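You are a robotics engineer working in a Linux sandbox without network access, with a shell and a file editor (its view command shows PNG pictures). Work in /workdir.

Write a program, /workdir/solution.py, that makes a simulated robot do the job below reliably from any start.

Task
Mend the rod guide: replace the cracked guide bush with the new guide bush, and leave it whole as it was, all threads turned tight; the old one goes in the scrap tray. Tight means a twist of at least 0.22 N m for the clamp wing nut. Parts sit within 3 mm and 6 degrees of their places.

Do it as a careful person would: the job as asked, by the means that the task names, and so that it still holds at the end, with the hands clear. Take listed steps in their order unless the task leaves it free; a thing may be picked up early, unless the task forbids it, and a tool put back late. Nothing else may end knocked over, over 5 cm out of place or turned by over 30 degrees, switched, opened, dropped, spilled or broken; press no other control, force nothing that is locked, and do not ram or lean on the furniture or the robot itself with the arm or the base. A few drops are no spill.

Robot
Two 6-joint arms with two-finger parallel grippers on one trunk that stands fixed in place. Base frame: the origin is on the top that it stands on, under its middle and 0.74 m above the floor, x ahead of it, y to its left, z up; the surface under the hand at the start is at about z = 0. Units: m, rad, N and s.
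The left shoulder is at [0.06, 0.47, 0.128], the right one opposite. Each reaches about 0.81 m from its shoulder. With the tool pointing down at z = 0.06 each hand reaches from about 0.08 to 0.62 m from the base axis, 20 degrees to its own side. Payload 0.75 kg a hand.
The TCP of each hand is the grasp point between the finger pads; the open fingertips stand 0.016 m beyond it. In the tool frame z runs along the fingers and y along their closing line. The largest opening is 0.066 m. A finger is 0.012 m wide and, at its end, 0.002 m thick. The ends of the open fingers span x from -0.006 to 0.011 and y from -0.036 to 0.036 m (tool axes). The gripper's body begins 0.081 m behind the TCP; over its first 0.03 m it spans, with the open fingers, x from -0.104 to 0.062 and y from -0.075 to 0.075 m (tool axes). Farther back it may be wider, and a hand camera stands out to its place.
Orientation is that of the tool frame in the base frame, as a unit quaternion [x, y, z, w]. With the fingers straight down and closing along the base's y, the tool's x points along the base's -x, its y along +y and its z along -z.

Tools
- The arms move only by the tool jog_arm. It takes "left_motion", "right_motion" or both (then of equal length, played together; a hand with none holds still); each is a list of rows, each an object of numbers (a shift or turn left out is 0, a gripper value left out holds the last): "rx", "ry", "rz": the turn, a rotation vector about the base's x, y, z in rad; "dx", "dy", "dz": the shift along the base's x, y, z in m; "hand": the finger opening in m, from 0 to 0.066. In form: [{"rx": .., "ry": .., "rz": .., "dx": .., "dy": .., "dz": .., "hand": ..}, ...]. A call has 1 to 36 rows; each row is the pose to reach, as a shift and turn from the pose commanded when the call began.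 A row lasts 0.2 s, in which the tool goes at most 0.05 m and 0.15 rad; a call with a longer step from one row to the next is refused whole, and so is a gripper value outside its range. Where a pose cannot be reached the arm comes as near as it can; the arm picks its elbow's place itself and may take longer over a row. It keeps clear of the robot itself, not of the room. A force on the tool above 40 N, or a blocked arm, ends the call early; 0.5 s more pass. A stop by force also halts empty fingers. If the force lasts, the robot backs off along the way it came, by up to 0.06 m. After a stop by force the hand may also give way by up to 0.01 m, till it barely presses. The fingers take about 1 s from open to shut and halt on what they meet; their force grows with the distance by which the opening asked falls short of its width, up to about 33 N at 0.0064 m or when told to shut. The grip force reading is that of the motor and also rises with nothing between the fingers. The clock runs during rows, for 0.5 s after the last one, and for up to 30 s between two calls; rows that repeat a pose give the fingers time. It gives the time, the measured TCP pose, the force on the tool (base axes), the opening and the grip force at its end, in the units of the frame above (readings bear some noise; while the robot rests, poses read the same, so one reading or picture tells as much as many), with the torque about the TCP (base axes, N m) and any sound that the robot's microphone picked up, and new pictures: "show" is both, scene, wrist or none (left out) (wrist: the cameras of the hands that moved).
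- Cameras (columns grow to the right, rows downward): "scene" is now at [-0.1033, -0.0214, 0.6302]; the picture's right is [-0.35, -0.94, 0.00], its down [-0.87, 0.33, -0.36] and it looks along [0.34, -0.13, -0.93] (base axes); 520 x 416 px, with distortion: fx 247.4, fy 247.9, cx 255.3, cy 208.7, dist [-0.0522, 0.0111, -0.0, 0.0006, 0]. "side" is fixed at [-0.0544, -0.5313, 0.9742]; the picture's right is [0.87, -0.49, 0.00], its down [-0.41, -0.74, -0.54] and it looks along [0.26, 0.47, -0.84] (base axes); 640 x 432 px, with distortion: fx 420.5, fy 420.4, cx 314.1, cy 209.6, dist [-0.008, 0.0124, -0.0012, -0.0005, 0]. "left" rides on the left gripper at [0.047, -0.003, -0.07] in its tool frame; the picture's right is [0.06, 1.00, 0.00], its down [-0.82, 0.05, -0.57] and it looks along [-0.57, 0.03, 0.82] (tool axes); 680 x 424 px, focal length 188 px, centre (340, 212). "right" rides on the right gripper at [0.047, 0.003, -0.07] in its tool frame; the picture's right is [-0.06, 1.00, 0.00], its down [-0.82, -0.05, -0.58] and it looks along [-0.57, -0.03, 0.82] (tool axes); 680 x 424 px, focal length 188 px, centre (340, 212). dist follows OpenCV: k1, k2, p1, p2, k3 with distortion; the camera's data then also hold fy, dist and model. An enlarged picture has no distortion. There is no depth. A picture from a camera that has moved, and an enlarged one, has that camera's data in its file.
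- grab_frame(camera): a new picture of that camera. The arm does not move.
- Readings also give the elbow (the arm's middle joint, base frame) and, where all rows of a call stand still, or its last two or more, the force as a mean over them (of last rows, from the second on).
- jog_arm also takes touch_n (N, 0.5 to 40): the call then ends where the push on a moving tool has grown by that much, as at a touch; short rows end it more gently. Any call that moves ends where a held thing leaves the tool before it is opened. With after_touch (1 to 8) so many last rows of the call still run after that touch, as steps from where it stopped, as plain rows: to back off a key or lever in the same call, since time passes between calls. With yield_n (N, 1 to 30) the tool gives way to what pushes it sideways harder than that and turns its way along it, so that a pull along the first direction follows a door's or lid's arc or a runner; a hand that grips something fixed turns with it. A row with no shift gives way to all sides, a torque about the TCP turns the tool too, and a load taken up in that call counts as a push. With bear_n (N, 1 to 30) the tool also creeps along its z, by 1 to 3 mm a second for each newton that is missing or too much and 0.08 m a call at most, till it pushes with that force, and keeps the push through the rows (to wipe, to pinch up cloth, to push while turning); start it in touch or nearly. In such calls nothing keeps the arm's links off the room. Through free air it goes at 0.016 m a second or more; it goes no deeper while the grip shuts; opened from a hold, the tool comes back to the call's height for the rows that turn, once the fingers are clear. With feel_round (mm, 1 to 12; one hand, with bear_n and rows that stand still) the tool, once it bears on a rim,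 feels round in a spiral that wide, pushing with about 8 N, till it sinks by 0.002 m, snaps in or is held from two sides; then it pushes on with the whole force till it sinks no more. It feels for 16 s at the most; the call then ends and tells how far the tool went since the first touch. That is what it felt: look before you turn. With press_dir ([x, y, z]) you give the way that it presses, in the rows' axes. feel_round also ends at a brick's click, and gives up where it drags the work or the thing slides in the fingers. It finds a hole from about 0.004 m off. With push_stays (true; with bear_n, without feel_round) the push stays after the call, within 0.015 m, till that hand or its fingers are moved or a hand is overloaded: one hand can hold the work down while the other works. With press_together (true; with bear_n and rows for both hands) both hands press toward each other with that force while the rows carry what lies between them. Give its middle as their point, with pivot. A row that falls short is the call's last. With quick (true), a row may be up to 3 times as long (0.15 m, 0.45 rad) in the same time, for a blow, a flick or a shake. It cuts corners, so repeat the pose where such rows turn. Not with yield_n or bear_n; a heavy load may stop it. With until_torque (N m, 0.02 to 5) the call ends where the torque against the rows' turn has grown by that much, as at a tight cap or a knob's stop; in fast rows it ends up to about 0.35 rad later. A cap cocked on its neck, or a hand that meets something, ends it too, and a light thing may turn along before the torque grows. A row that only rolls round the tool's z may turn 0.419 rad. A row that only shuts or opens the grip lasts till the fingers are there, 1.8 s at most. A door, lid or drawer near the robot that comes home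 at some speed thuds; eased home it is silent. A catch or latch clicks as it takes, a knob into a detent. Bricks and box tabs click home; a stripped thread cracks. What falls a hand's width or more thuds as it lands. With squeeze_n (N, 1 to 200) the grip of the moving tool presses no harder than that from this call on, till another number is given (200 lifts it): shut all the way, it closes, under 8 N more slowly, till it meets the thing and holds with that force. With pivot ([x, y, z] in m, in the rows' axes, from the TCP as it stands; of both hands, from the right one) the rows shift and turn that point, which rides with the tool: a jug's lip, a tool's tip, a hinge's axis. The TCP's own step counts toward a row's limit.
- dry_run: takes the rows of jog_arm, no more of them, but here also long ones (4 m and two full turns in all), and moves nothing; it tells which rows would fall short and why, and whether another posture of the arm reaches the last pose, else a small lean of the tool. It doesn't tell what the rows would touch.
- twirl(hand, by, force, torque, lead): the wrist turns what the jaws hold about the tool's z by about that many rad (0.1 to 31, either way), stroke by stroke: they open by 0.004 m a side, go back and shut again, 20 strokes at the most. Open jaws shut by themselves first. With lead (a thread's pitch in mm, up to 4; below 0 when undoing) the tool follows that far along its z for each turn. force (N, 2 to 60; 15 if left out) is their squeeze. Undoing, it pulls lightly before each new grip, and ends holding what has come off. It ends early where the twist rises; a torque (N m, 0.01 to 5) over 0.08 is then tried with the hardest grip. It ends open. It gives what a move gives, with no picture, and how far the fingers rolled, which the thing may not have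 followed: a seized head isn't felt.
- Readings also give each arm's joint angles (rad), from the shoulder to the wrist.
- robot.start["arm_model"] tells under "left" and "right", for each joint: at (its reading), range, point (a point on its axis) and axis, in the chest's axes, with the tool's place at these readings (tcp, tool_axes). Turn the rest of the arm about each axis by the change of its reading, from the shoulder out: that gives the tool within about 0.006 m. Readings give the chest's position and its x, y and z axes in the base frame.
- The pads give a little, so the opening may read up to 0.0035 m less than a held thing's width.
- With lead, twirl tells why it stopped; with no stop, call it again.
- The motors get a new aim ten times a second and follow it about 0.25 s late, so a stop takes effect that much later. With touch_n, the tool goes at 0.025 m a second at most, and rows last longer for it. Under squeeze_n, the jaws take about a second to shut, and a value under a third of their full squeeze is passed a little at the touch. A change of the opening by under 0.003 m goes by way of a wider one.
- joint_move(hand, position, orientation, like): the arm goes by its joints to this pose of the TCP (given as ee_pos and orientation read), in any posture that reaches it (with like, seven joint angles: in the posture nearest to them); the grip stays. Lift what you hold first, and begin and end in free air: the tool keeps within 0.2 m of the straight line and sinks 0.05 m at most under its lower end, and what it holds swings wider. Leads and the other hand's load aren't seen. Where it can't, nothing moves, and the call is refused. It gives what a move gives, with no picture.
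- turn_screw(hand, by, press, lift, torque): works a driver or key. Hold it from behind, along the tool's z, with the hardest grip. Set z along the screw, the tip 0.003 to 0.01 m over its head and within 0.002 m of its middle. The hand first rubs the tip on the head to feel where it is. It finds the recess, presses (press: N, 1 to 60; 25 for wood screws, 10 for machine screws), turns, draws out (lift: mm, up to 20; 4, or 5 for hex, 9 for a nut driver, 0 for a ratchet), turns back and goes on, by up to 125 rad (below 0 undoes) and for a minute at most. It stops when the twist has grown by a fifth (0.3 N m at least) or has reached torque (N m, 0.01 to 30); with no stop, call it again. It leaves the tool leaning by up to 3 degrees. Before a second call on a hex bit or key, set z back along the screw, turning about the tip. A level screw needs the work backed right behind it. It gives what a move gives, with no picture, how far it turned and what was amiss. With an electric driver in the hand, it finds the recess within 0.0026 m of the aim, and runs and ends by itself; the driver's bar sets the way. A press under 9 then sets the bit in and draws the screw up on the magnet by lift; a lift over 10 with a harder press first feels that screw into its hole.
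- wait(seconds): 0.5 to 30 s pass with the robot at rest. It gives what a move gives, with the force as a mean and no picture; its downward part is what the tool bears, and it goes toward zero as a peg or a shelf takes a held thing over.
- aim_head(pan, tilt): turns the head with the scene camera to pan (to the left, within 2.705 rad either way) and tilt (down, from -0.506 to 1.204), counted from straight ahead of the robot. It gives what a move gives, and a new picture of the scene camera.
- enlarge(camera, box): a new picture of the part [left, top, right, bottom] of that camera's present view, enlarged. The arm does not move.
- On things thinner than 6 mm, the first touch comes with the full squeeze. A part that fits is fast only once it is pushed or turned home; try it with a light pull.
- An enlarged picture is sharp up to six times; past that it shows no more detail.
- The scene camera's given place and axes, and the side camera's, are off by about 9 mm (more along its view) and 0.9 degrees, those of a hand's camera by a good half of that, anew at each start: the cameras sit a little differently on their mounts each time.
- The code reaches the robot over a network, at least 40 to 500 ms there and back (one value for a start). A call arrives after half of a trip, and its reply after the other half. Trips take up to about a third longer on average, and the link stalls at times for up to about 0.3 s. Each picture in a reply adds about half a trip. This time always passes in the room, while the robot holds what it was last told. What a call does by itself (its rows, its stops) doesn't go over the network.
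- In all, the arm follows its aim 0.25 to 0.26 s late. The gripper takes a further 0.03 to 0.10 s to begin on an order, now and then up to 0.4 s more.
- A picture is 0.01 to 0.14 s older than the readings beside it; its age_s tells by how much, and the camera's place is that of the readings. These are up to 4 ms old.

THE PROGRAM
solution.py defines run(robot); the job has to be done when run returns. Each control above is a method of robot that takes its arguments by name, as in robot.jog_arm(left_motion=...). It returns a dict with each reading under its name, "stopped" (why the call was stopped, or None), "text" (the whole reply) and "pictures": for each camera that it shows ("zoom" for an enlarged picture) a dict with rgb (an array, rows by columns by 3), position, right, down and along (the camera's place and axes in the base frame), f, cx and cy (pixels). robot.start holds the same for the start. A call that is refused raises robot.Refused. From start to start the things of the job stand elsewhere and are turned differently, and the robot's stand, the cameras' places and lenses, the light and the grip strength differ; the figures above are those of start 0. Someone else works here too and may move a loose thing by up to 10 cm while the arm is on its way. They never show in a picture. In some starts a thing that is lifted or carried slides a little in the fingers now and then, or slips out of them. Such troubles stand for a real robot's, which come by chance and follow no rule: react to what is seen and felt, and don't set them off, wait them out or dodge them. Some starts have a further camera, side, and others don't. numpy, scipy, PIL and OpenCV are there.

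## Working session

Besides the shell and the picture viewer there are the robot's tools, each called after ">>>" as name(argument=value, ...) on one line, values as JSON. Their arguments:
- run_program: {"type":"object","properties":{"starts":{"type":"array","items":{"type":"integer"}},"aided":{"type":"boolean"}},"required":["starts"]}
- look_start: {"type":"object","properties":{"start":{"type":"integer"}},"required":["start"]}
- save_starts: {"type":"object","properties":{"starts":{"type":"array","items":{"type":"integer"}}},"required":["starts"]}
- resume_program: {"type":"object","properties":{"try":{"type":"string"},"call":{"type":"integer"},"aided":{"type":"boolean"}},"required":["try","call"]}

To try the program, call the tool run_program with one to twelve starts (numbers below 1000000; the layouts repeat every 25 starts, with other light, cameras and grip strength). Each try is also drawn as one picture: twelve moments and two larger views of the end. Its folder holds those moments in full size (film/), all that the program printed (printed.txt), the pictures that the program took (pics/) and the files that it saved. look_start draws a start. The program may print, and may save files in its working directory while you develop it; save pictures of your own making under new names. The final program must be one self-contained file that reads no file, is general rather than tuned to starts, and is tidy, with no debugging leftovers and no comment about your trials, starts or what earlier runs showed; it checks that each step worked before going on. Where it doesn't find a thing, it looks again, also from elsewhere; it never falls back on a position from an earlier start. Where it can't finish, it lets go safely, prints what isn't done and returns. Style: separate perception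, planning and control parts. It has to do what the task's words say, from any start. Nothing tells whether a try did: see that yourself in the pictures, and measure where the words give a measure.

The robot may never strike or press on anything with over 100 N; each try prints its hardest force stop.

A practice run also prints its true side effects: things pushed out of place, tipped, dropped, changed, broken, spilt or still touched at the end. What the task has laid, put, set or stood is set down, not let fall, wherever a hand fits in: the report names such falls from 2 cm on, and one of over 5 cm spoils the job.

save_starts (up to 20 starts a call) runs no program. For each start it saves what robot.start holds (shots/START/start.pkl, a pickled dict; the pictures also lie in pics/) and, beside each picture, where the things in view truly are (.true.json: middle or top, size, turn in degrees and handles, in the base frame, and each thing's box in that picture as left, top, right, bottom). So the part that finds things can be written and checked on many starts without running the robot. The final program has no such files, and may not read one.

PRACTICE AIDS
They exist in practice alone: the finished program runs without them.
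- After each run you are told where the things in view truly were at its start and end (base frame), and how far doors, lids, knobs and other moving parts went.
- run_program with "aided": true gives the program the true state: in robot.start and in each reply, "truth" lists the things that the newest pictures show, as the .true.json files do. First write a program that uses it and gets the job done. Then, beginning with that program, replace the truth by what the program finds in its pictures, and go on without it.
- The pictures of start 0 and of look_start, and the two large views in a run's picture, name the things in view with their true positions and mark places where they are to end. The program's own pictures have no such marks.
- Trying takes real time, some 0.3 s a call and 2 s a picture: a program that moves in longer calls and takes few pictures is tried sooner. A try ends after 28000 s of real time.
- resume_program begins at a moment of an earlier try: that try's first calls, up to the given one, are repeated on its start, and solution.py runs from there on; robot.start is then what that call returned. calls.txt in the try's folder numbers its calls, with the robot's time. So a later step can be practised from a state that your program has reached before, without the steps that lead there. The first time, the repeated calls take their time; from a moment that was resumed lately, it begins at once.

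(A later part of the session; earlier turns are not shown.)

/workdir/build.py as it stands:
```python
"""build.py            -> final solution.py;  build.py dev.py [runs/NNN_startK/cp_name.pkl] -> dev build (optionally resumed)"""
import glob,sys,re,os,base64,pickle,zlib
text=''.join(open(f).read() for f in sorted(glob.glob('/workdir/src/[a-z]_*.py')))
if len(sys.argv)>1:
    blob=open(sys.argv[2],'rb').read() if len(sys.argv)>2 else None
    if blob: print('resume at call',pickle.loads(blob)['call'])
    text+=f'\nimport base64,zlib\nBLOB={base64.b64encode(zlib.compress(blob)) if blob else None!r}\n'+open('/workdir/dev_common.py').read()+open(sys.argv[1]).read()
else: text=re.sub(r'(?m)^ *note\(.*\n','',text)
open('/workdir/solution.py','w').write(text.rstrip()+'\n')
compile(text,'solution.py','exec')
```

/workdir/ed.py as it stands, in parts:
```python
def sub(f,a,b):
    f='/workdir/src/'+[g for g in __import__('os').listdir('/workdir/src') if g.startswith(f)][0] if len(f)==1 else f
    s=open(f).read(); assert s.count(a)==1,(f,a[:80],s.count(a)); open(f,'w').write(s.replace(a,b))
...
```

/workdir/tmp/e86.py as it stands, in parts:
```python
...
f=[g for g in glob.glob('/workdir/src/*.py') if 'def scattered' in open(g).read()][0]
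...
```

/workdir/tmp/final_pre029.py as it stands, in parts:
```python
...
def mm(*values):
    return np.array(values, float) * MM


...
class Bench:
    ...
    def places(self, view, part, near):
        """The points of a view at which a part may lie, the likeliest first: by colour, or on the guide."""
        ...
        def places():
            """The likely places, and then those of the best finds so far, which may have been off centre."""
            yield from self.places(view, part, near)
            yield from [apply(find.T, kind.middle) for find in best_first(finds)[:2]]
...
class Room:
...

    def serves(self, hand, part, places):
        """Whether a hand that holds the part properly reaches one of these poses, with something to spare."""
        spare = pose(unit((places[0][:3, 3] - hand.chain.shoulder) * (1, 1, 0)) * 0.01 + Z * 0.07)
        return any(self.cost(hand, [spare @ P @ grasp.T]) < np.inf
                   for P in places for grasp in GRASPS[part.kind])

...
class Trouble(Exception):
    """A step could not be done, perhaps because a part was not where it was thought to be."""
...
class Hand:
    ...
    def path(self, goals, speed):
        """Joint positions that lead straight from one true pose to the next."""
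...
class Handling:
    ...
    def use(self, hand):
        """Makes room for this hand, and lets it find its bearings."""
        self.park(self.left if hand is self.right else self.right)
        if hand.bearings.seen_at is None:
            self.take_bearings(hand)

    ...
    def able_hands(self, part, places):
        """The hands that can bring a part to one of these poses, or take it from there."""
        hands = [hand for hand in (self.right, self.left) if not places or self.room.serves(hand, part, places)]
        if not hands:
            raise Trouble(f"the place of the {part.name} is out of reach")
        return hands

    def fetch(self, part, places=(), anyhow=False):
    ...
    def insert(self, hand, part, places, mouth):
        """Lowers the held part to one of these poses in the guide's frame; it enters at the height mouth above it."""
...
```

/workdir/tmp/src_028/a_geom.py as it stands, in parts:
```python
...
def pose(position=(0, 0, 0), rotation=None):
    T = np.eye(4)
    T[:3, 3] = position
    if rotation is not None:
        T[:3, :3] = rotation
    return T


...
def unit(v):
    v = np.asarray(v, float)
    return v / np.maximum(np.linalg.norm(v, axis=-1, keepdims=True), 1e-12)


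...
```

```bash
cd /workdir && cat src/f_bench.py
```

```text
# ----------------------------------------------------------------------------
# Perception: what is known of the things
# ----------------------------------------------------------------------------

class Table:
    pose, up = np.eye(4), Z


class Part:
    """A thing whose pose T is kept in the frame of its holder: the table, the guide or a hand."""

    up = Z

    def __init__(self, name, kind, holder=None, T=None, seat=None):
        self.name, self.kind, self.holder, self.T, self.seat = name, kind, holder, T, seat
        self.as_built = self.lost = False
        self.grasp, self.tries = None, []

    @property
    def pose(self):
        return self.holder.pose @ self.T

    @property
    def middle(self):
        return apply(self.pose, self.kind.middle)

    def put(self, holder, where=None):
        self.T = inv(holder.pose) @ (self.pose if where is None else where)
        self.holder, self.as_built, self.lost = holder, False, False
        x = self.T[:3, 0]
        if self.kind.round_about_x and abs(x[2]) < 0.9:
            z = unit(holder.up - x * (x @ holder.up))
            self.T[:3, :3] = np.column_stack([x, np.cross(z, x), z])


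class Find:
    """A pose at which a view seems to show a part, and how well the view bears that out."""

    def __init__(self, view, T, rating):
        self.view, self.T, self.rating = view, T, rating


def best_first(finds):
    return sorted(finds, key=lambda find: -find.rating)


def grounded(view, kind, T):
    """A part's pose, slid along the line of sight until it rests on the table, if it nearly does."""
    height, ray = apply(T, kind.points)[:, 2].min(), (T - view.camera)[:3, 3]
    return pose(-ray * height / ray[2]) @ T if height < 3.5 * MM else T


class Bench:
    """The things of the job, and measuring them in pictures."""

    SURE, GOOD, FAIR = 0.8, 0.7, 0.58
    PROVEN, LIKELY = 0.6, 0.37
    PERCHES = mm((-40, 0, 58), (-40, -28, 62), (-40, 28, 62), (-8, -18, 30), (-8, 18, 30), (24, -18, 30), (24, 18, 30))

    def __init__(self):
        self.guide = guide = Part("rod guide", BASE)
        self.tray = Part("scrap tray", TRAY)
        self.new_bush = Part("new bush", BUSH, seat=SADDLE)
        self.rod = Part("rod", ROD, guide, pose(Z * ROD_HEIGHT))
        self.clamp = Part("clamp", CLAMP, guide, pose(SADDLE), SADDLE)
        self.old_bush = Part("cracked bush", OLD_BUSH, guide, pose(SADDLE), SADDLE)
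        self.nuts = [Part("wing nut", NUT, guide, pose(stud + Z * CLAMP_TOP), stud + Z * CLAMP_TOP) for stud in STUDS]
        self.parts = [guide, self.tray, self.new_bush, self.rod, self.clamp, self.old_bush, *self.nuts]
        self.rod.as_built = self.clamp.as_built = self.old_bush.as_built = True

    def known(self, *left_out):
        return [p for p in self.parts if self.guide.holder and p.holder and not p.lost and p not in left_out]

    def others(self, *left_out):
        """All that is known but the parts named, as one body in the room's frame."""
        return Body(*[Placed(part.kind.body, part.pose) for part in self.known(*left_out)])

    def cloud(self, *left_out):
        """Points on the edges of all that is known but the parts named."""
        return np.vstack([apply(part.pose, part.kind.points) for part in self.known(*left_out)])

    def whole_guide(self):
        """The guide with the parts that have not been moved, and everything else."""
        built = [p for p in self.parts if p.as_built]
        return Body(BASE.body, *[Placed(p.kind.body, p.T) for p in built]), self.others(self.guide, *built)

    def over_guide(self, point, margin):
        return (np.abs(apply(inv(self.guide.pose), point)[:2]) < mm(100, 65) + margin).all()

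    def sight(self, hand, view, insist):
        """Fits the guide in a hand's view, and so corrects both its pose and the hand's. Tells if it was found."""
        G, (body, others) = self.guide.pose, self.whole_guide()
        fit = refine(view, body, G, spread_of(4, 4, 1.2, 1.2), others, spacing=4.0)
        first = hand.bearings.seen_at is None
        if insist and (first or fit.share < self.GOOD):
            wide = wide_fit(view, body, BASE.middle, G, spread_of(30, 9, 3.5, 6) * (1 if first else 0.6), others)
            fit = max(fit, wide, key=lambda f: f.share)
        note("sight", round(fit.share, 2), fit.count, mmdeg(difference(G, fit.T)), pic=(view, body, fit, others))
        if fit.share < (self.FAIR if insist else self.GOOD) or fit.count < 60:
            return False
        seen = hand.mount @ inv(view.camera) @ fit.T
        self.guide.T = hand.bearings.learn(hand.arm.joints, G, seen, fit.information)
        view.camera = hand.camera
        return True

    def measure(self, view, part, spread):
        """Fits a part near its known pose, and keeps the result if it is good."""
        kind, start, others = part.kind, part.pose, self.others(part)
        fit = refine(view, kind.body, start, spread, others)
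        if fit.share < self.SURE:
            trials = [start] + scattered(start, kind.middle, 1.5 * spread, 80)
            wide = best_fit(view, kind.body, kind.middle, trials, 3 * spread[0], spread, others)
            fit = wide if wide.share > fit.share + 0.04 else fit
        note("measure", part.name, round(fit.share, 2), fit.count, mmdeg(difference(start, fit.T)), pic=(view, kind.body, fit, others), keep=(self, part, spread))
        if fit.share >= self.FAIR:
            part.put(part.holder, grounded(view, kind, fit.T) if part.holder is Table and kind.tumbles else fit.T)
        return fit.share >= self.FAIR

    def places(self, view, part, near):
        """The points of a view at which a part may lie, the likeliest first: by colour, or on the guide."""
        kind, plan = part.kind, Plan(view, 0.015)
        mask = plan.coloured(kind.colour) if kind.colour else plan.standing_out() * ~plan.coloured("blue")
        if kind.tumbles and not kind.colour:
            mask = mask * (1 - 0.3 * plan.bare()) * ~plan.covered(self.others(part))
        patches = plan.patches(mask, kind.radius if kind.colour else 0.016, 8 if kind.colour else 40)
        places = [(norm(patch - near[:2]) - 0.25 * merit, np.r_[patch, 0.015]) for patch, merit in patches]
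        if part.holder and kind.tumbles:
            perches = apply(self.guide.pose, [part.seat + kind.middle, *self.PERCHES])
            places += [(norm((perch - near)[:2]) - 0.04 * (k == 0), perch) for k, perch in enumerate(perches)]
            places.append((0.0, near))
        return [place for _, place in sorted(places, key=lambda pair: pair[0]) if view.overlooks(place)][:10]

    def search(self, view, part, near, closer):
        """The finds of a part anywhere in a view, the best first. closer(point, radius) gives a closer view."""
        kind, finds = part.kind, []

        def places():
            """The likely places, and then those of the best finds so far, which may have been off centre."""
            yield from self.places(view, part, near)
            yield from [apply(find.T, kind.middle) for find in best_first(finds)[:2]]
        for place in places():
            zoom = closer(place, 0.016 + 1.45 * kind.radius)
            finds.append((self.find_tumbled if kind.tumbles else self.find_standing)(zoom, part, place))
            note("search", part.name, round(finds[-1].rating, 2), mmdeg(difference(np.eye(4), finds[-1].T)), pic=(zoom, part.kind.body, Fit(finds[-1].T, finds[-1].rating), self.others(part)), keep=(self, part, place))
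            expected = norm((apply(finds[-1].T, kind.middle) - near)[:2]) < 0.03
            if finds[-1].rating >= (self.PROVEN - 0.12 * expected if kind.tumbles else self.SURE):
                break
        return [find for find in best_first(finds) if find.rating >= (self.LIKELY if kind.tumbles else self.FAIR)]

    def find_standing(self, view, part, place):
        """Fits a large thing that stands level on the table near a place, turned any way."""
        kind = part.kind
        body, others = self.whole_guide() if part is self.guide else (kind.body, self.others(part))
        trials = [flat_pose(*place[:2], 0, yaw) for yaw in np.arange(0, kind.period, 7.5 * DEG)]
        fit = best_fit(view, body, kind.middle, trials, 0.012 + 0.45 * kind.radius, spread_of(10, 6, 0.5, 5), others)
        return Find(view, flat_pose(*fit.T[:2, 3], 0, heading(fit.T[:3, 0])), fit.share * (fit.count >= 60))

    def find_tumbled(self, view, part, place):
        """Fits a small part that lies near a place in any way: on its seat, on the table or on something."""
        kind, rng = part.kind, np.random.default_rng(0)
        spread, others, pixel = spread_of(6, 8, 10, 10), self.others(part), view.pixels(place)
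        highest, trials = CLAMP_TOP if self.over_guide(place, 0.03) else PLATE_TOP, []
        for k in range(600):
            tumble = turn(kind.tumbles[k % len(kind.tumbles)] * np.pi / 2)
            rotation = turn(Z * rng.uniform(0, 2 * np.pi)) @ turn(rng.normal(0, 1 if k % 5 == 0 else 0.15, 3)) @ tumble
            floor = highest * rng.uniform() ** 2 if k % 2 else rng.uniform(place[2] - 0.02, place[2])
            rest = raised(kind.resting(rotation), max(floor, 0))
            trials.append(pose(view.on_level(pixel, apply(rest, kind.middle)[2]) * (1, 1, 0)) @ rest)
        trials += [self.guide.pose @ flat_pose(*(part.seat + Z * z), yaw * DEG)
                   for z in mm(0, 7) for yaw in range(0, 180, 15)]
        leaders = slid_home(view, kind.body, kind.middle, trials, 0.006 + 0.5 * kind.radius)[:8] or trials[:1]
        trials = [T for leader in leaders for T in scattered(leader, kind.middle, 0.7 * spread, 16)] + leaders

        def finds(trials, count):
            fits = leading_fits(view, kind.body, kind.middle, trials, 0.004, spread, others, count)
            return [self.rate(view, part, fit.T) for fit in fits]
        best = best_first(finds(trials, 10))[0]
        turned = [turned_about(best.T, kind.middle, best.T[:3, axis] * angle)
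                  for axis in range(3) for angle in (-np.pi / 2, np.pi / 2, np.pi)]
        return best_first([best, *finds(turned, 4), *finds([depth_reversed(view, best.T, kind.middle)], 1)])[0]

    def rate(self, view, part, T):
        """A pose as a find. It counts for nothing if the colour is wrong, or if it is that of the part's twin."""
        kind, pixel = part.kind, view.pixels(apply(T, part.kind.middle))
        twins = [p.middle for p in self.parts if p.kind is kind and p is not part and not p.lost]
        taken = any(norm(view.pixels(twin) - pixel) < 0.6 * kind.radius * view.scale(twin) for twin in twins)
        _, red, blue = view.tones(view.pixels(apply(T, 0.75 * kind.points))[None])
        wrong = taken or (COLOURS["yellow"](red, blue).mean() > 0.5) != (kind.colour == "yellow")
        return Find(view, T, 0.0 if wrong else proof(view, kind.body, T, self.others(part)))

    def confirm(self, view, part, find):
        """A find fitted anew in a view from another side, and rated by how well it then suits both views."""
        kind, others, spread, finds = part.kind, self.others(part), spread_of(5, 8, 10, 10), []
        trials = [find.T] + scattered(find.T, kind.middle, spread, 120)
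        poses = [fit.T for fit in leading_fits(view, kind.body, kind.middle, trials, 0.012, spread, others)]
        for T in poses + [self.find_tumbled(view, part, apply(find.T, kind.middle)).T]:
            again = best_fit(find.view, kind.body, kind.middle, [T], 0.004, spread_of(1.5, 1.5, 1.5, 1.5), others).T
            both = self.rate(view, part, T).rating * self.rate(find.view, part, again).rating
            finds.append(Find(view, T, np.sqrt(both)))
        note("confirm", part.name, round(find.rating, 2), np.array([f.rating for f in finds]), mmdeg(difference(np.eye(4), best_first(finds)[0].T)), pic=(view, kind.body, Fit(best_first(finds)[0].T, best_first(finds)[0].rating), others), keep=(self, part, find.T))
        return best_first(finds)[0]

    def found(self, part, T):
        """Takes note of a part's pose after a search, and of whether it sits on its seat in the guide."""
        if part.holder and part.kind.period == np.pi and part.pose[:3, 0] @ T[:3, 0] < 0:
            T = T @ flat_pose(0, 0, 0, np.pi)
        off = apply(inv(self.guide.pose), T[:3, 3]) - part.seat if part.kind.tumbles else X
        part.put(self.guide if norm(off[:2]) < 4 * MM and off[2] > -6 * MM else Table, T)
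```

```bash
cd /workdir && cat > tmp/e88.py <<'E'
import sys; sys.path.insert(0,'/workdir')
from ed import *
sub('i','''    def serves(self, hand, part, places):
        """Whether a hand that holds the part properly reaches one of these poses, with something to spare."""
        spare = pose(unit((places[0][:3, 3] - hand.chain.shoulder) * (1, 1, 0)) * 0.01 + Z * 0.07)
''','''    def serves(self, hand, part, places, farther, higher):
        """Whether a hand that holds the part properly reaches one of these poses, with so much to spare."""
        spare = pose(unit((places[0][:3, 3] - hand.chain.shoulder) * (1, 1, 0)) * farther + Z * higher)
''')
sub('m','''        """The hands that can bring a part to one of these poses, or take it from there."""
        hands = [hand for hand in (self.right, self.left) if not places or self.room.serves(hand, part, places)]
        if not hands:
            raise Trouble(f"the place of the {part.name} is out of reach")
        return hands
''','''        """The hands that can best bring a part to one of these poses, or take it from there.

        A hand's reach is known well only once it has its bearings.
        """
        for spare in mm((10, 70), (5, 55), (0, 40)):
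            hands = [hand for hand in (self.right, self.left)
                     if not places or self.room.serves(hand, part, places, *spare)]
            if hands:
                return hands
            if self.left.bearings.seen_at is None:
                self.use(self.left)
                return self.able_hands(part, places)
        raise Trouble(f"the place of the {part.name} is out of reach")
''')
E
python3 tmp/e88.py && python3 build.py && python3 chk.py; grep -n "def mm" -A6 src/a_geom.py
for k in 37 43 45 48 62 68 70; do echo == $k; grep -E " turn " runs/030_start$k/log.txt | python3 -c "
import sys,re,ast
L=[l for l in sys.stdin]
out=[]
for l in L:
    m=re.match(r'(\d+) turn (\S+) (.*)',l); f=ast.literal_eval(m[3]); out.append((int(m[1]),float(m[2]),f[1][2]))
print(' '.join(f'{t:.1f}:{q:.2f}' for c,t,q in out))
"; done
```

```text
unknown names []
unknown attrs ['Refused']
unused []
long lines []
2311 lines
== 37
0.7:-0.17 3.1:-0.14 3.1:-0.10 3.1:-0.13 3.1:-0.16 3.1:-0.08 3.1:-0.16 3.1:-0.14 3.1:-0.16 3.1:-0.14 3.1:-0.14 3.1:-0.11 3.1:-0.08 3.1:-0.10 1.4:-0.17 3.1:-0.12 3.1:-0.13 3.1:-0.16 3.1:-0.14 3.1:-0.14 3.1:-0.11 3.1:-0.12 3.1:-0.14 3.1:-0.17 3.1:-0.15 3.1:-0.16 3.1:-0.13 3.1:-0.13 -1.6:0.12 -3.1:0.14 -3.1:0.15 -3.2:0.15 -3.1:0.12 -3.1:0.12 -3.1:0.11 -3.1:0.09 -3.1:0.08 -3.1:0.12 -3.1:0.13 -3.1:0.12 -0.2:0.17 -0.2:0.12 -0.2:0.10 -0.2:0.18 -0.2:0.13 -0.2:0.10 -0.2:0.16 -0.2:0.13 -0.2:0.25 -0.2:0.26 -0.2:0.23 -0.2:0.29 -0.1:0.26 -0.2:0.43 -0.1:0.51 -0.1:0.66 -1.7:0.14 -3.1:0.17 -3.1:0.19 -3.2:0.16 -3.1:0.15 -3.1:0.11 -3.1:0.16 -3.1:0.16 -3.1:0.13 -3.1:0.12 -0.2:0.14 -0.2:0.18 -0.2:0.14 -0.2:0.14 -0.2:0.15 -0.2:0.19 -0.2:0.18 -0.2:0.18 -0.2:0.11 -0.2:0.10 -0.2:0.18 -0.2:0.10 -0.2:0.10 -0.2:0.17 -0.2:0.10 -0.2:0.13 -0.2:0.16 -0.2:0.18 -0.2:0.07 -0.2:0.12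 -0.2:0.08 -0.2:0.18 -0.2:0.16 -0.2:0.20 -0.2:0.17 -0.2:0.16 -0.2:0.11 -0.2:0.12 -0.2:0.16 -0.2:0.10 -0.2:0.14 -0.2:0.14 -0.2:0.11 -0.2:0.11 -0.2:0.18 -0.2:0.16 -0.2:0.14 -0.2:0.18 -0.2:0.20 -0.2:0.26 -0.2:0.30 -0.1:0.25 -0.2:0.37 -0.1:0.54 -0.0:0.56 -0.0:0.57 -0.0:0.70
== 43
1.2:-0.14 3.1:-0.12 3.1:-0.11 3.1:-0.17 3.2:-0.17 3.1:-0.15 3.1:-0.16 3.1:-0.19 3.1:-0.12 3.1:-0.17 3.2:-0.18 3.1:-0.19 3.1:-0.15 1.8:-0.15 3.1:-0.14 3.1:-0.15 3.1:-0.17 3.1:-0.14 3.1:-0.09 3.1:-0.15 3.2:-0.14 3.1:-0.13 3.1:-0.08 3.1:-0.13 3.1:-0.12 3.1:-0.09 -1.9:0.16 -3.1:0.16 -3.1:0.14 -3.1:0.13 -3.1:0.15 -3.1:0.13 -3.1:0.18 -3.1:0.20 -3.1:0.15 -3.1:0.15 -3.1:0.15 -0.2:0.17 -0.2:0.15 -0.2:0.15 -0.2:0.14 -0.2:0.17 -0.2:0.17 -0.2:0.16 -0.2:0.18 -0.2:0.20 -0.2:0.20 -0.2:0.19 -0.2:0.14 -0.2:0.19 -0.2:0.18 -0.2:0.19 -0.2:0.16 -0.2:0.18 -0.2:0.17 -0.2:0.13 -0.2:0.21 -0.2:0.18 -0.2:0.21 -0.2:0.25 -0.2:0.30 -0.1:0.29 -0.1:0.33 -0.1:0.49 -0.1:0.55 -0.0:0.59 -0.0:0.65 -1.3:0.18 -3.1:0.17 -3.1:0.19 -3.1:0.13 -3.1:0.14 -3.1:0.12 -3.1:0.12 -3.1:0.17 -3.1:0.15 -3.2:0.11 -3.1:0.14 -0.2:0.13 -0.2:0.13 -0.2:0.17 -0.2:0.18 -0.2:0.15 -0.2:0.16 -0.2:0.17 -0.2:0.20 -0.2:0.18 -0.2:0.20 -0.2:0.18 -0.2:0.20 -0.2:0.11 -0.2:0.17 -0.2:0.17 -0.2:0.15 -0.2:0.12 -0.2:0.18 -0.2:0.12 -0.2:0.16 -0.2:0.13 -0.2:0.20 -0.2:0.19 -0.2:0.17 -0.2:0.18 -0.2:0.20 -0.2:0.25 -0.2:0.24 -0.2:0.20 -0.2:0.46 -0.1:0.46 -0.1:0.53 -0.0:0.70
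== 45
1.3:-0.15 3.1:-0.14 3.1:-0.21 3.1:-0.17 3.1:-0.16 3.1:-0.14 3.1:-0.19 3.1:-0.15 3.1:-0.16 3.1:-0.14 3.1:-0.16 3.1:-0.19 3.1:-0.10 3.1:-0.18 2.1:-0.13 3.1:-0.14 3.1:-0.15 3.1:-0.16 3.1:-0.12 3.1:-0.13 3.1:-0.13 3.1:-0.13 3.1:-0.14 3.1:-0.17 3.1:-0.07 3.1:-0.14 3.1:-0.10 3.1:-0.11 -1.8:0.12 -3.1:0.17 -3.1:0.19 -3.2:0.15 -3.1:0.15 -3.1:0.18 -3.1:0.14 -3.1:0.14 -3.1:0.16 -3.1:0.13 -3.1:0.20 -0.2:0.15 -0.2:0.16 -0.2:0.15 -0.2:0.22 -0.2:0.17 -0.2:0.15 -0.2:0.16 -0.2:0.16 -0.2:0.13 -0.2:0.17 -0.2:0.16 -0.2:0.17 -0.2:0.15 -0.2:0.16 -0.2:0.20 -0.2:0.16 -0.2:0.19 -0.2:0.21 -0.2:0.17 -0.2:0.18 -0.2:0.17 -0.2:0.22 -0.2:0.28 -0.1:0.27 -0.2:0.25 -0.2:0.34 -0.1:0.43 -0.1:0.51 -0.1:0.55 -0.0:0.63 -1.8:0.15 -3.1:0.13 -3.1:0.17 -3.1:0.15 -3.1:0.12 -3.1:0.10 -3.1:0.12 -3.1:0.13 -3.1:0.10 -3.1:0.11 -3.1:0.12 -0.2:0.12 -0.2:0.11 -0.2:0.13 -0.2:0.13 -0.2:0.16 -0.2:0.12 -0.2:0.10 -0.2:0.13 -0.2:0.16 -0.2:0.11 -0.2:0.11 -0.2:0.12 -0.2:0.14 -0.2:0.12 -0.2:0.12 -0.2:0.12 -0.2:0.11 -0.2:0.15 -0.2:0.09 -0.2:0.10 -0.2:0.16 -0.2:0.23 -0.2:0.22 -0.2:0.30 -0.1:0.35 -0.1:0.53 -0.0:0.59 -0.0:0.56 -0.0:0.74
== 48
1.1:-0.12 3.1:-0.12 3.1:-0.10 3.1:-0.16 3.1:-0.14 3.1:-0.15 3.1:-0.14 3.1:-0.16 3.1:-0.13 3.1:-0.12 3.1:-0.13 3.1:-0.15 3.1:-0.11 1.0:-0.15 3.1:-0.14 3.1:-0.22 3.1:-0.12 3.1:-0.17 3.1:-0.18 3.1:-0.19 3.2:-0.20 3.1:-0.18 3.1:-0.18 3.1:-0.19 3.1:-0.17 3.1:-0.12 3.1:-0.16 3.1:-0.11 -1.2:0.13 -3.1:0.11 -3.1:0.15 -3.1:0.13 -3.1:0.08 -3.1:0.11 -3.1:0.12 -3.1:0.13 -3.1:0.14 -3.1:0.14 -3.1:0.18 -0.2:0.09 -0.2:0.12 -0.2:0.11 -0.2:0.10 -0.2:0.12 -0.2:0.10 -0.2:0.10 -0.2:0.16 -0.2:0.13 -0.2:0.16 -0.2:0.16 -0.2:0.13 -0.2:0.12 -0.2:0.16 -0.2:0.16 -0.2:0.19 -0.2:0.16 -0.2:0.10 -0.2:0.11 -0.2:0.13 -0.2:0.18 -0.2:0.10 -0.2:0.11 -0.2:0.21 -0.2:0.28 -0.2:0.19 -0.2:0.28 -0.2:0.24 -0.2:0.41 -0.1:0.52 -0.0:0.57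 -0.0:0.55 -0.0:0.65 -2.9:0.15 -3.1:0.19 -3.1:0.15 -3.1:0.16 -3.1:0.15 -3.1:0.16 -3.1:0.16 -3.1:0.17 -3.1:0.14 -3.1:0.19 -3.1:0.13 -3.1:0.15 -0.2:0.16 -0.2:0.17 -0.2:0.24 -0.2:0.29 -0.1:0.29 -0.1:0.31 -0.1:0.36 -0.1:0.45 -0.1:0.52 -0.0:0.55 -0.0:0.63
== 62
0.7:-0.12 3.1:-0.13 3.1:-0.08 3.1:-0.11 3.1:-0.07 3.1:-0.09 3.1:-0.10 3.1:-0.14 3.1:-0.15 3.1:-0.11 3.1:-0.14 3.1:-0.12 3.1:-0.08 3.1:-0.09 1.4:-0.15 3.1:-0.08 3.1:-0.13 3.1:-0.11 3.2:-0.12 3.1:-0.16 3.1:-0.08 3.1:-0.10 3.1:-0.13 3.1:-0.17 3.2:-0.11 3.1:-0.16 3.1:-0.10 -1.6:0.16 -3.1:0.09 -3.1:0.16 -3.1:0.16 -3.1:0.13 -3.1:0.11 -3.1:0.15 -3.1:0.18 -3.1:0.10 -3.1:0.13 -3.1:0.12 -3.1:0.14 -0.2:0.14 -0.2:0.14 -0.2:0.10 -0.2:0.13 -0.2:0.16 -0.2:0.13 -0.2:0.08 -0.2:0.13 -0.2:0.18 -0.2:0.18 -0.2:0.15 -0.2:0.17 -0.2:0.24 -0.2:0.16 -0.2:0.28 -0.2:0.20 -0.2:0.29 -0.1:0.33 -0.1:0.49 -0.1:0.38 -0.1:0.66 -1.7:0.15 -3.1:0.17 -3.1:0.15 -3.1:0.12 -3.1:0.12 -3.1:0.13 -3.1:0.12 -3.1:0.14 -3.1:0.19 -3.1:0.18 -3.1:0.15 -0.2:0.16 -0.2:0.13 -0.2:0.15 -0.2:0.16 -0.2:0.10 -0.2:0.11 -0.2:0.18 -0.2:0.11 -0.2:0.13 -0.2:0.08 -0.2:0.15 -0.2:0.14 -0.2:0.11 -0.2:0.10 -0.2:0.10 -0.2:0.14 -0.2:0.20 -0.2:0.15 -0.2:0.16 -0.2:0.08 -0.2:0.18 -0.2:0.10 -0.2:0.11 -0.2:0.14 -0.2:0.09 -0.2:0.11 -0.2:0.19 -0.2:0.25 -0.2:0.21 -0.2:0.30 -0.2:0.25 -0.2:0.21 -0.2:0.41 -0.1:0.54 -0.0:0.53 -0.0:0.62
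== 68
1.2:-0.19 3.1:-0.18 3.1:-0.15 3.1:-0.15 3.1:-0.16 3.1:-0.16 3.1:-0.18 3.1:-0.14 3.1:-0.17 3.1:-0.15 3.1:-0.16 3.1:-0.18 3.1:-0.15 1.8:-0.21 3.1:-0.17 3.1:-0.13 3.1:-0.12 3.1:-0.14 3.1:-0.08 3.1:-0.15 3.1:-0.16 3.1:-0.06 3.1:-0.11 3.1:-0.13 3.1:-0.08 3.1:-0.12 -1.9:0.16 -3.1:0.16 -3.1:0.19 -3.1:0.16 -3.1:0.18 -3.1:0.15 -3.1:0.17 -3.1:0.18 -3.1:0.17 -3.1:0.19 -3.1:0.15 -0.2:0.17 -0.2:0.16 -0.2:0.15 -0.2:0.14 -0.2:0.16 -0.2:0.13 -0.2:0.12 -0.2:0.17 -0.2:0.17 -0.2:0.17 -0.2:0.18 -0.2:0.18 -0.2:0.20 -0.2:0.19 -0.2:0.14 -0.2:0.16 -0.2:0.16 -0.2:0.18 -0.2:0.17 -0.2:0.12 -0.2:0.22 -0.2:0.24 -0.2:0.24 -0.2:0.22 -0.2:0.24 -0.2:0.30 -0.1:0.49 -0.1:0.57 -0.0:0.56 -0.0:0.64 -1.3:0.22 -3.1:0.15 -3.1:0.16 -3.1:0.15 -3.1:0.16 -3.1:0.13 -3.1:0.15 -3.1:0.17 -3.1:0.19 -3.1:0.12 -3.1:0.09 -0.2:0.12 -0.2:0.17 -0.2:0.16 -0.2:0.14 -0.2:0.16 -0.2:0.17 -0.2:0.16 -0.2:0.15 -0.2:0.11 -0.2:0.17 -0.2:0.17 -0.2:0.16 -0.2:0.18 -0.2:0.19 -0.2:0.20 -0.2:0.15 -0.2:0.14 -0.2:0.10 -0.2:0.14 -0.2:0.17 -0.2:0.16 -0.2:0.21 -0.2:0.14 -0.2:0.22 -0.2:0.19 -0.2:0.28 -0.1:0.29 -0.1:0.21 -0.2:0.37 -0.1:0.43 -0.1:0.54 -0.0:0.58 -0.0:0.69
== 70
1.3:-0.14 3.1:-0.17 3.1:-0.16 3.1:-0.11 3.1:-0.18 3.1:-0.15 3.1:-0.16 3.1:-0.17 3.1:-0.17 3.1:-0.19 3.1:-0.17 3.1:-0.16 3.1:-0.11 3.1:-0.16 2.1:-0.15 3.1:-0.13 3.1:-0.10 3.1:-0.12 3.1:-0.14 3.1:-0.13 3.1:-0.16 3.1:-0.13 3.1:-0.15 3.1:-0.14 3.1:-0.11 3.1:-0.13 3.1:-0.07 3.1:-0.11 -1.8:0.15 -3.1:0.19 -3.1:0.16 -3.1:0.20 -3.1:0.18 -3.1:0.20 -3.1:0.20 -3.1:0.13 -3.1:0.20 -3.1:0.16 -3.1:0.14 -0.2:0.17 -0.2:0.12 -0.2:0.21 -0.2:0.16 -0.2:0.17 -0.2:0.18 -0.2:0.18 -0.2:0.17 -0.2:0.22 -0.2:0.18 -0.2:0.17 -0.2:0.16 -0.2:0.15 -0.2:0.17 -0.2:0.16 -0.2:0.20 -0.2:0.13 -0.2:0.16 -0.2:0.16 -0.2:0.17 -0.2:0.15 -0.2:0.22 -0.2:0.22 -0.2:0.31 -0.1:0.30 -0.1:0.28 -0.2:0.36 -0.1:0.50 -0.1:0.52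 -0.1:0.57 -0.0:0.58 -0.0:0.67 -1.8:0.09 -3.1:0.09 -3.1:0.15 -3.1:0.10 -3.1:0.13 -3.1:0.09 -3.1:0.09 -3.1:0.11 -3.1:0.12 -3.1:0.15 -3.1:0.10 -0.2:0.10 -0.2:0.11 -0.2:0.16 -0.2:0.14 -0.2:0.11 -0.2:0.08 -0.2:0.15 -0.2:0.15 -0.2:0.15 -0.2:0.15 -0.2:0.15 -0.2:0.11 -0.2:0.13 -0.2:0.10 -0.2:0.09 -0.2:0.17 -0.2:0.15 -0.2:0.13 -0.2:0.11 -0.2:0.09 -0.2:0.16 -0.2:0.19 -0.2:0.23 -0.2:0.26 -0.2:0.24 -0.2:0.45 -0.1:0.47 -0.1:0.59 -0.0:0.66
```

```bash
cd /workdir && python3 build.py && python3 chk.py && cp solution.py tmp/final_031.py && rm -rf tmp/src_031 && cp -r src tmp/src_031 && head -40 solution.py
```

```text
unknown names []
unknown attrs ['Refused']
unused []
long lines []
2311 lines
from collections import deque
from itertools import product

import cv2
import numpy as np
from scipy.spatial.transform import Rotation

MM = 0.001
DEG = np.pi / 180
X, Y, Z = np.eye(3)


# ----------------------------------------------------------------------------
# Geometry: poses are 4 x 4 matrices
# ----------------------------------------------------------------------------

def pose(position=(0, 0, 0), rotation=None):
    T = np.eye(4)
    T[:3, 3] = position
    if rotation is not None:
        T[:3, :3] = rotation
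    return T


def turn(vector):
    return Rotation.from_rotvec(np.asarray(vector, float)).as_matrix()


def turn_vector(rotation):
    return Rotation.from_matrix(rotation[:3, :3]).as_rotvec()


def flat_pose(x, y, z=0.0, yaw=0.0):
    return pose((x, y, z), turn(Z * yaw))


def raised(T, height):
    return pose(Z * height) @ T
```

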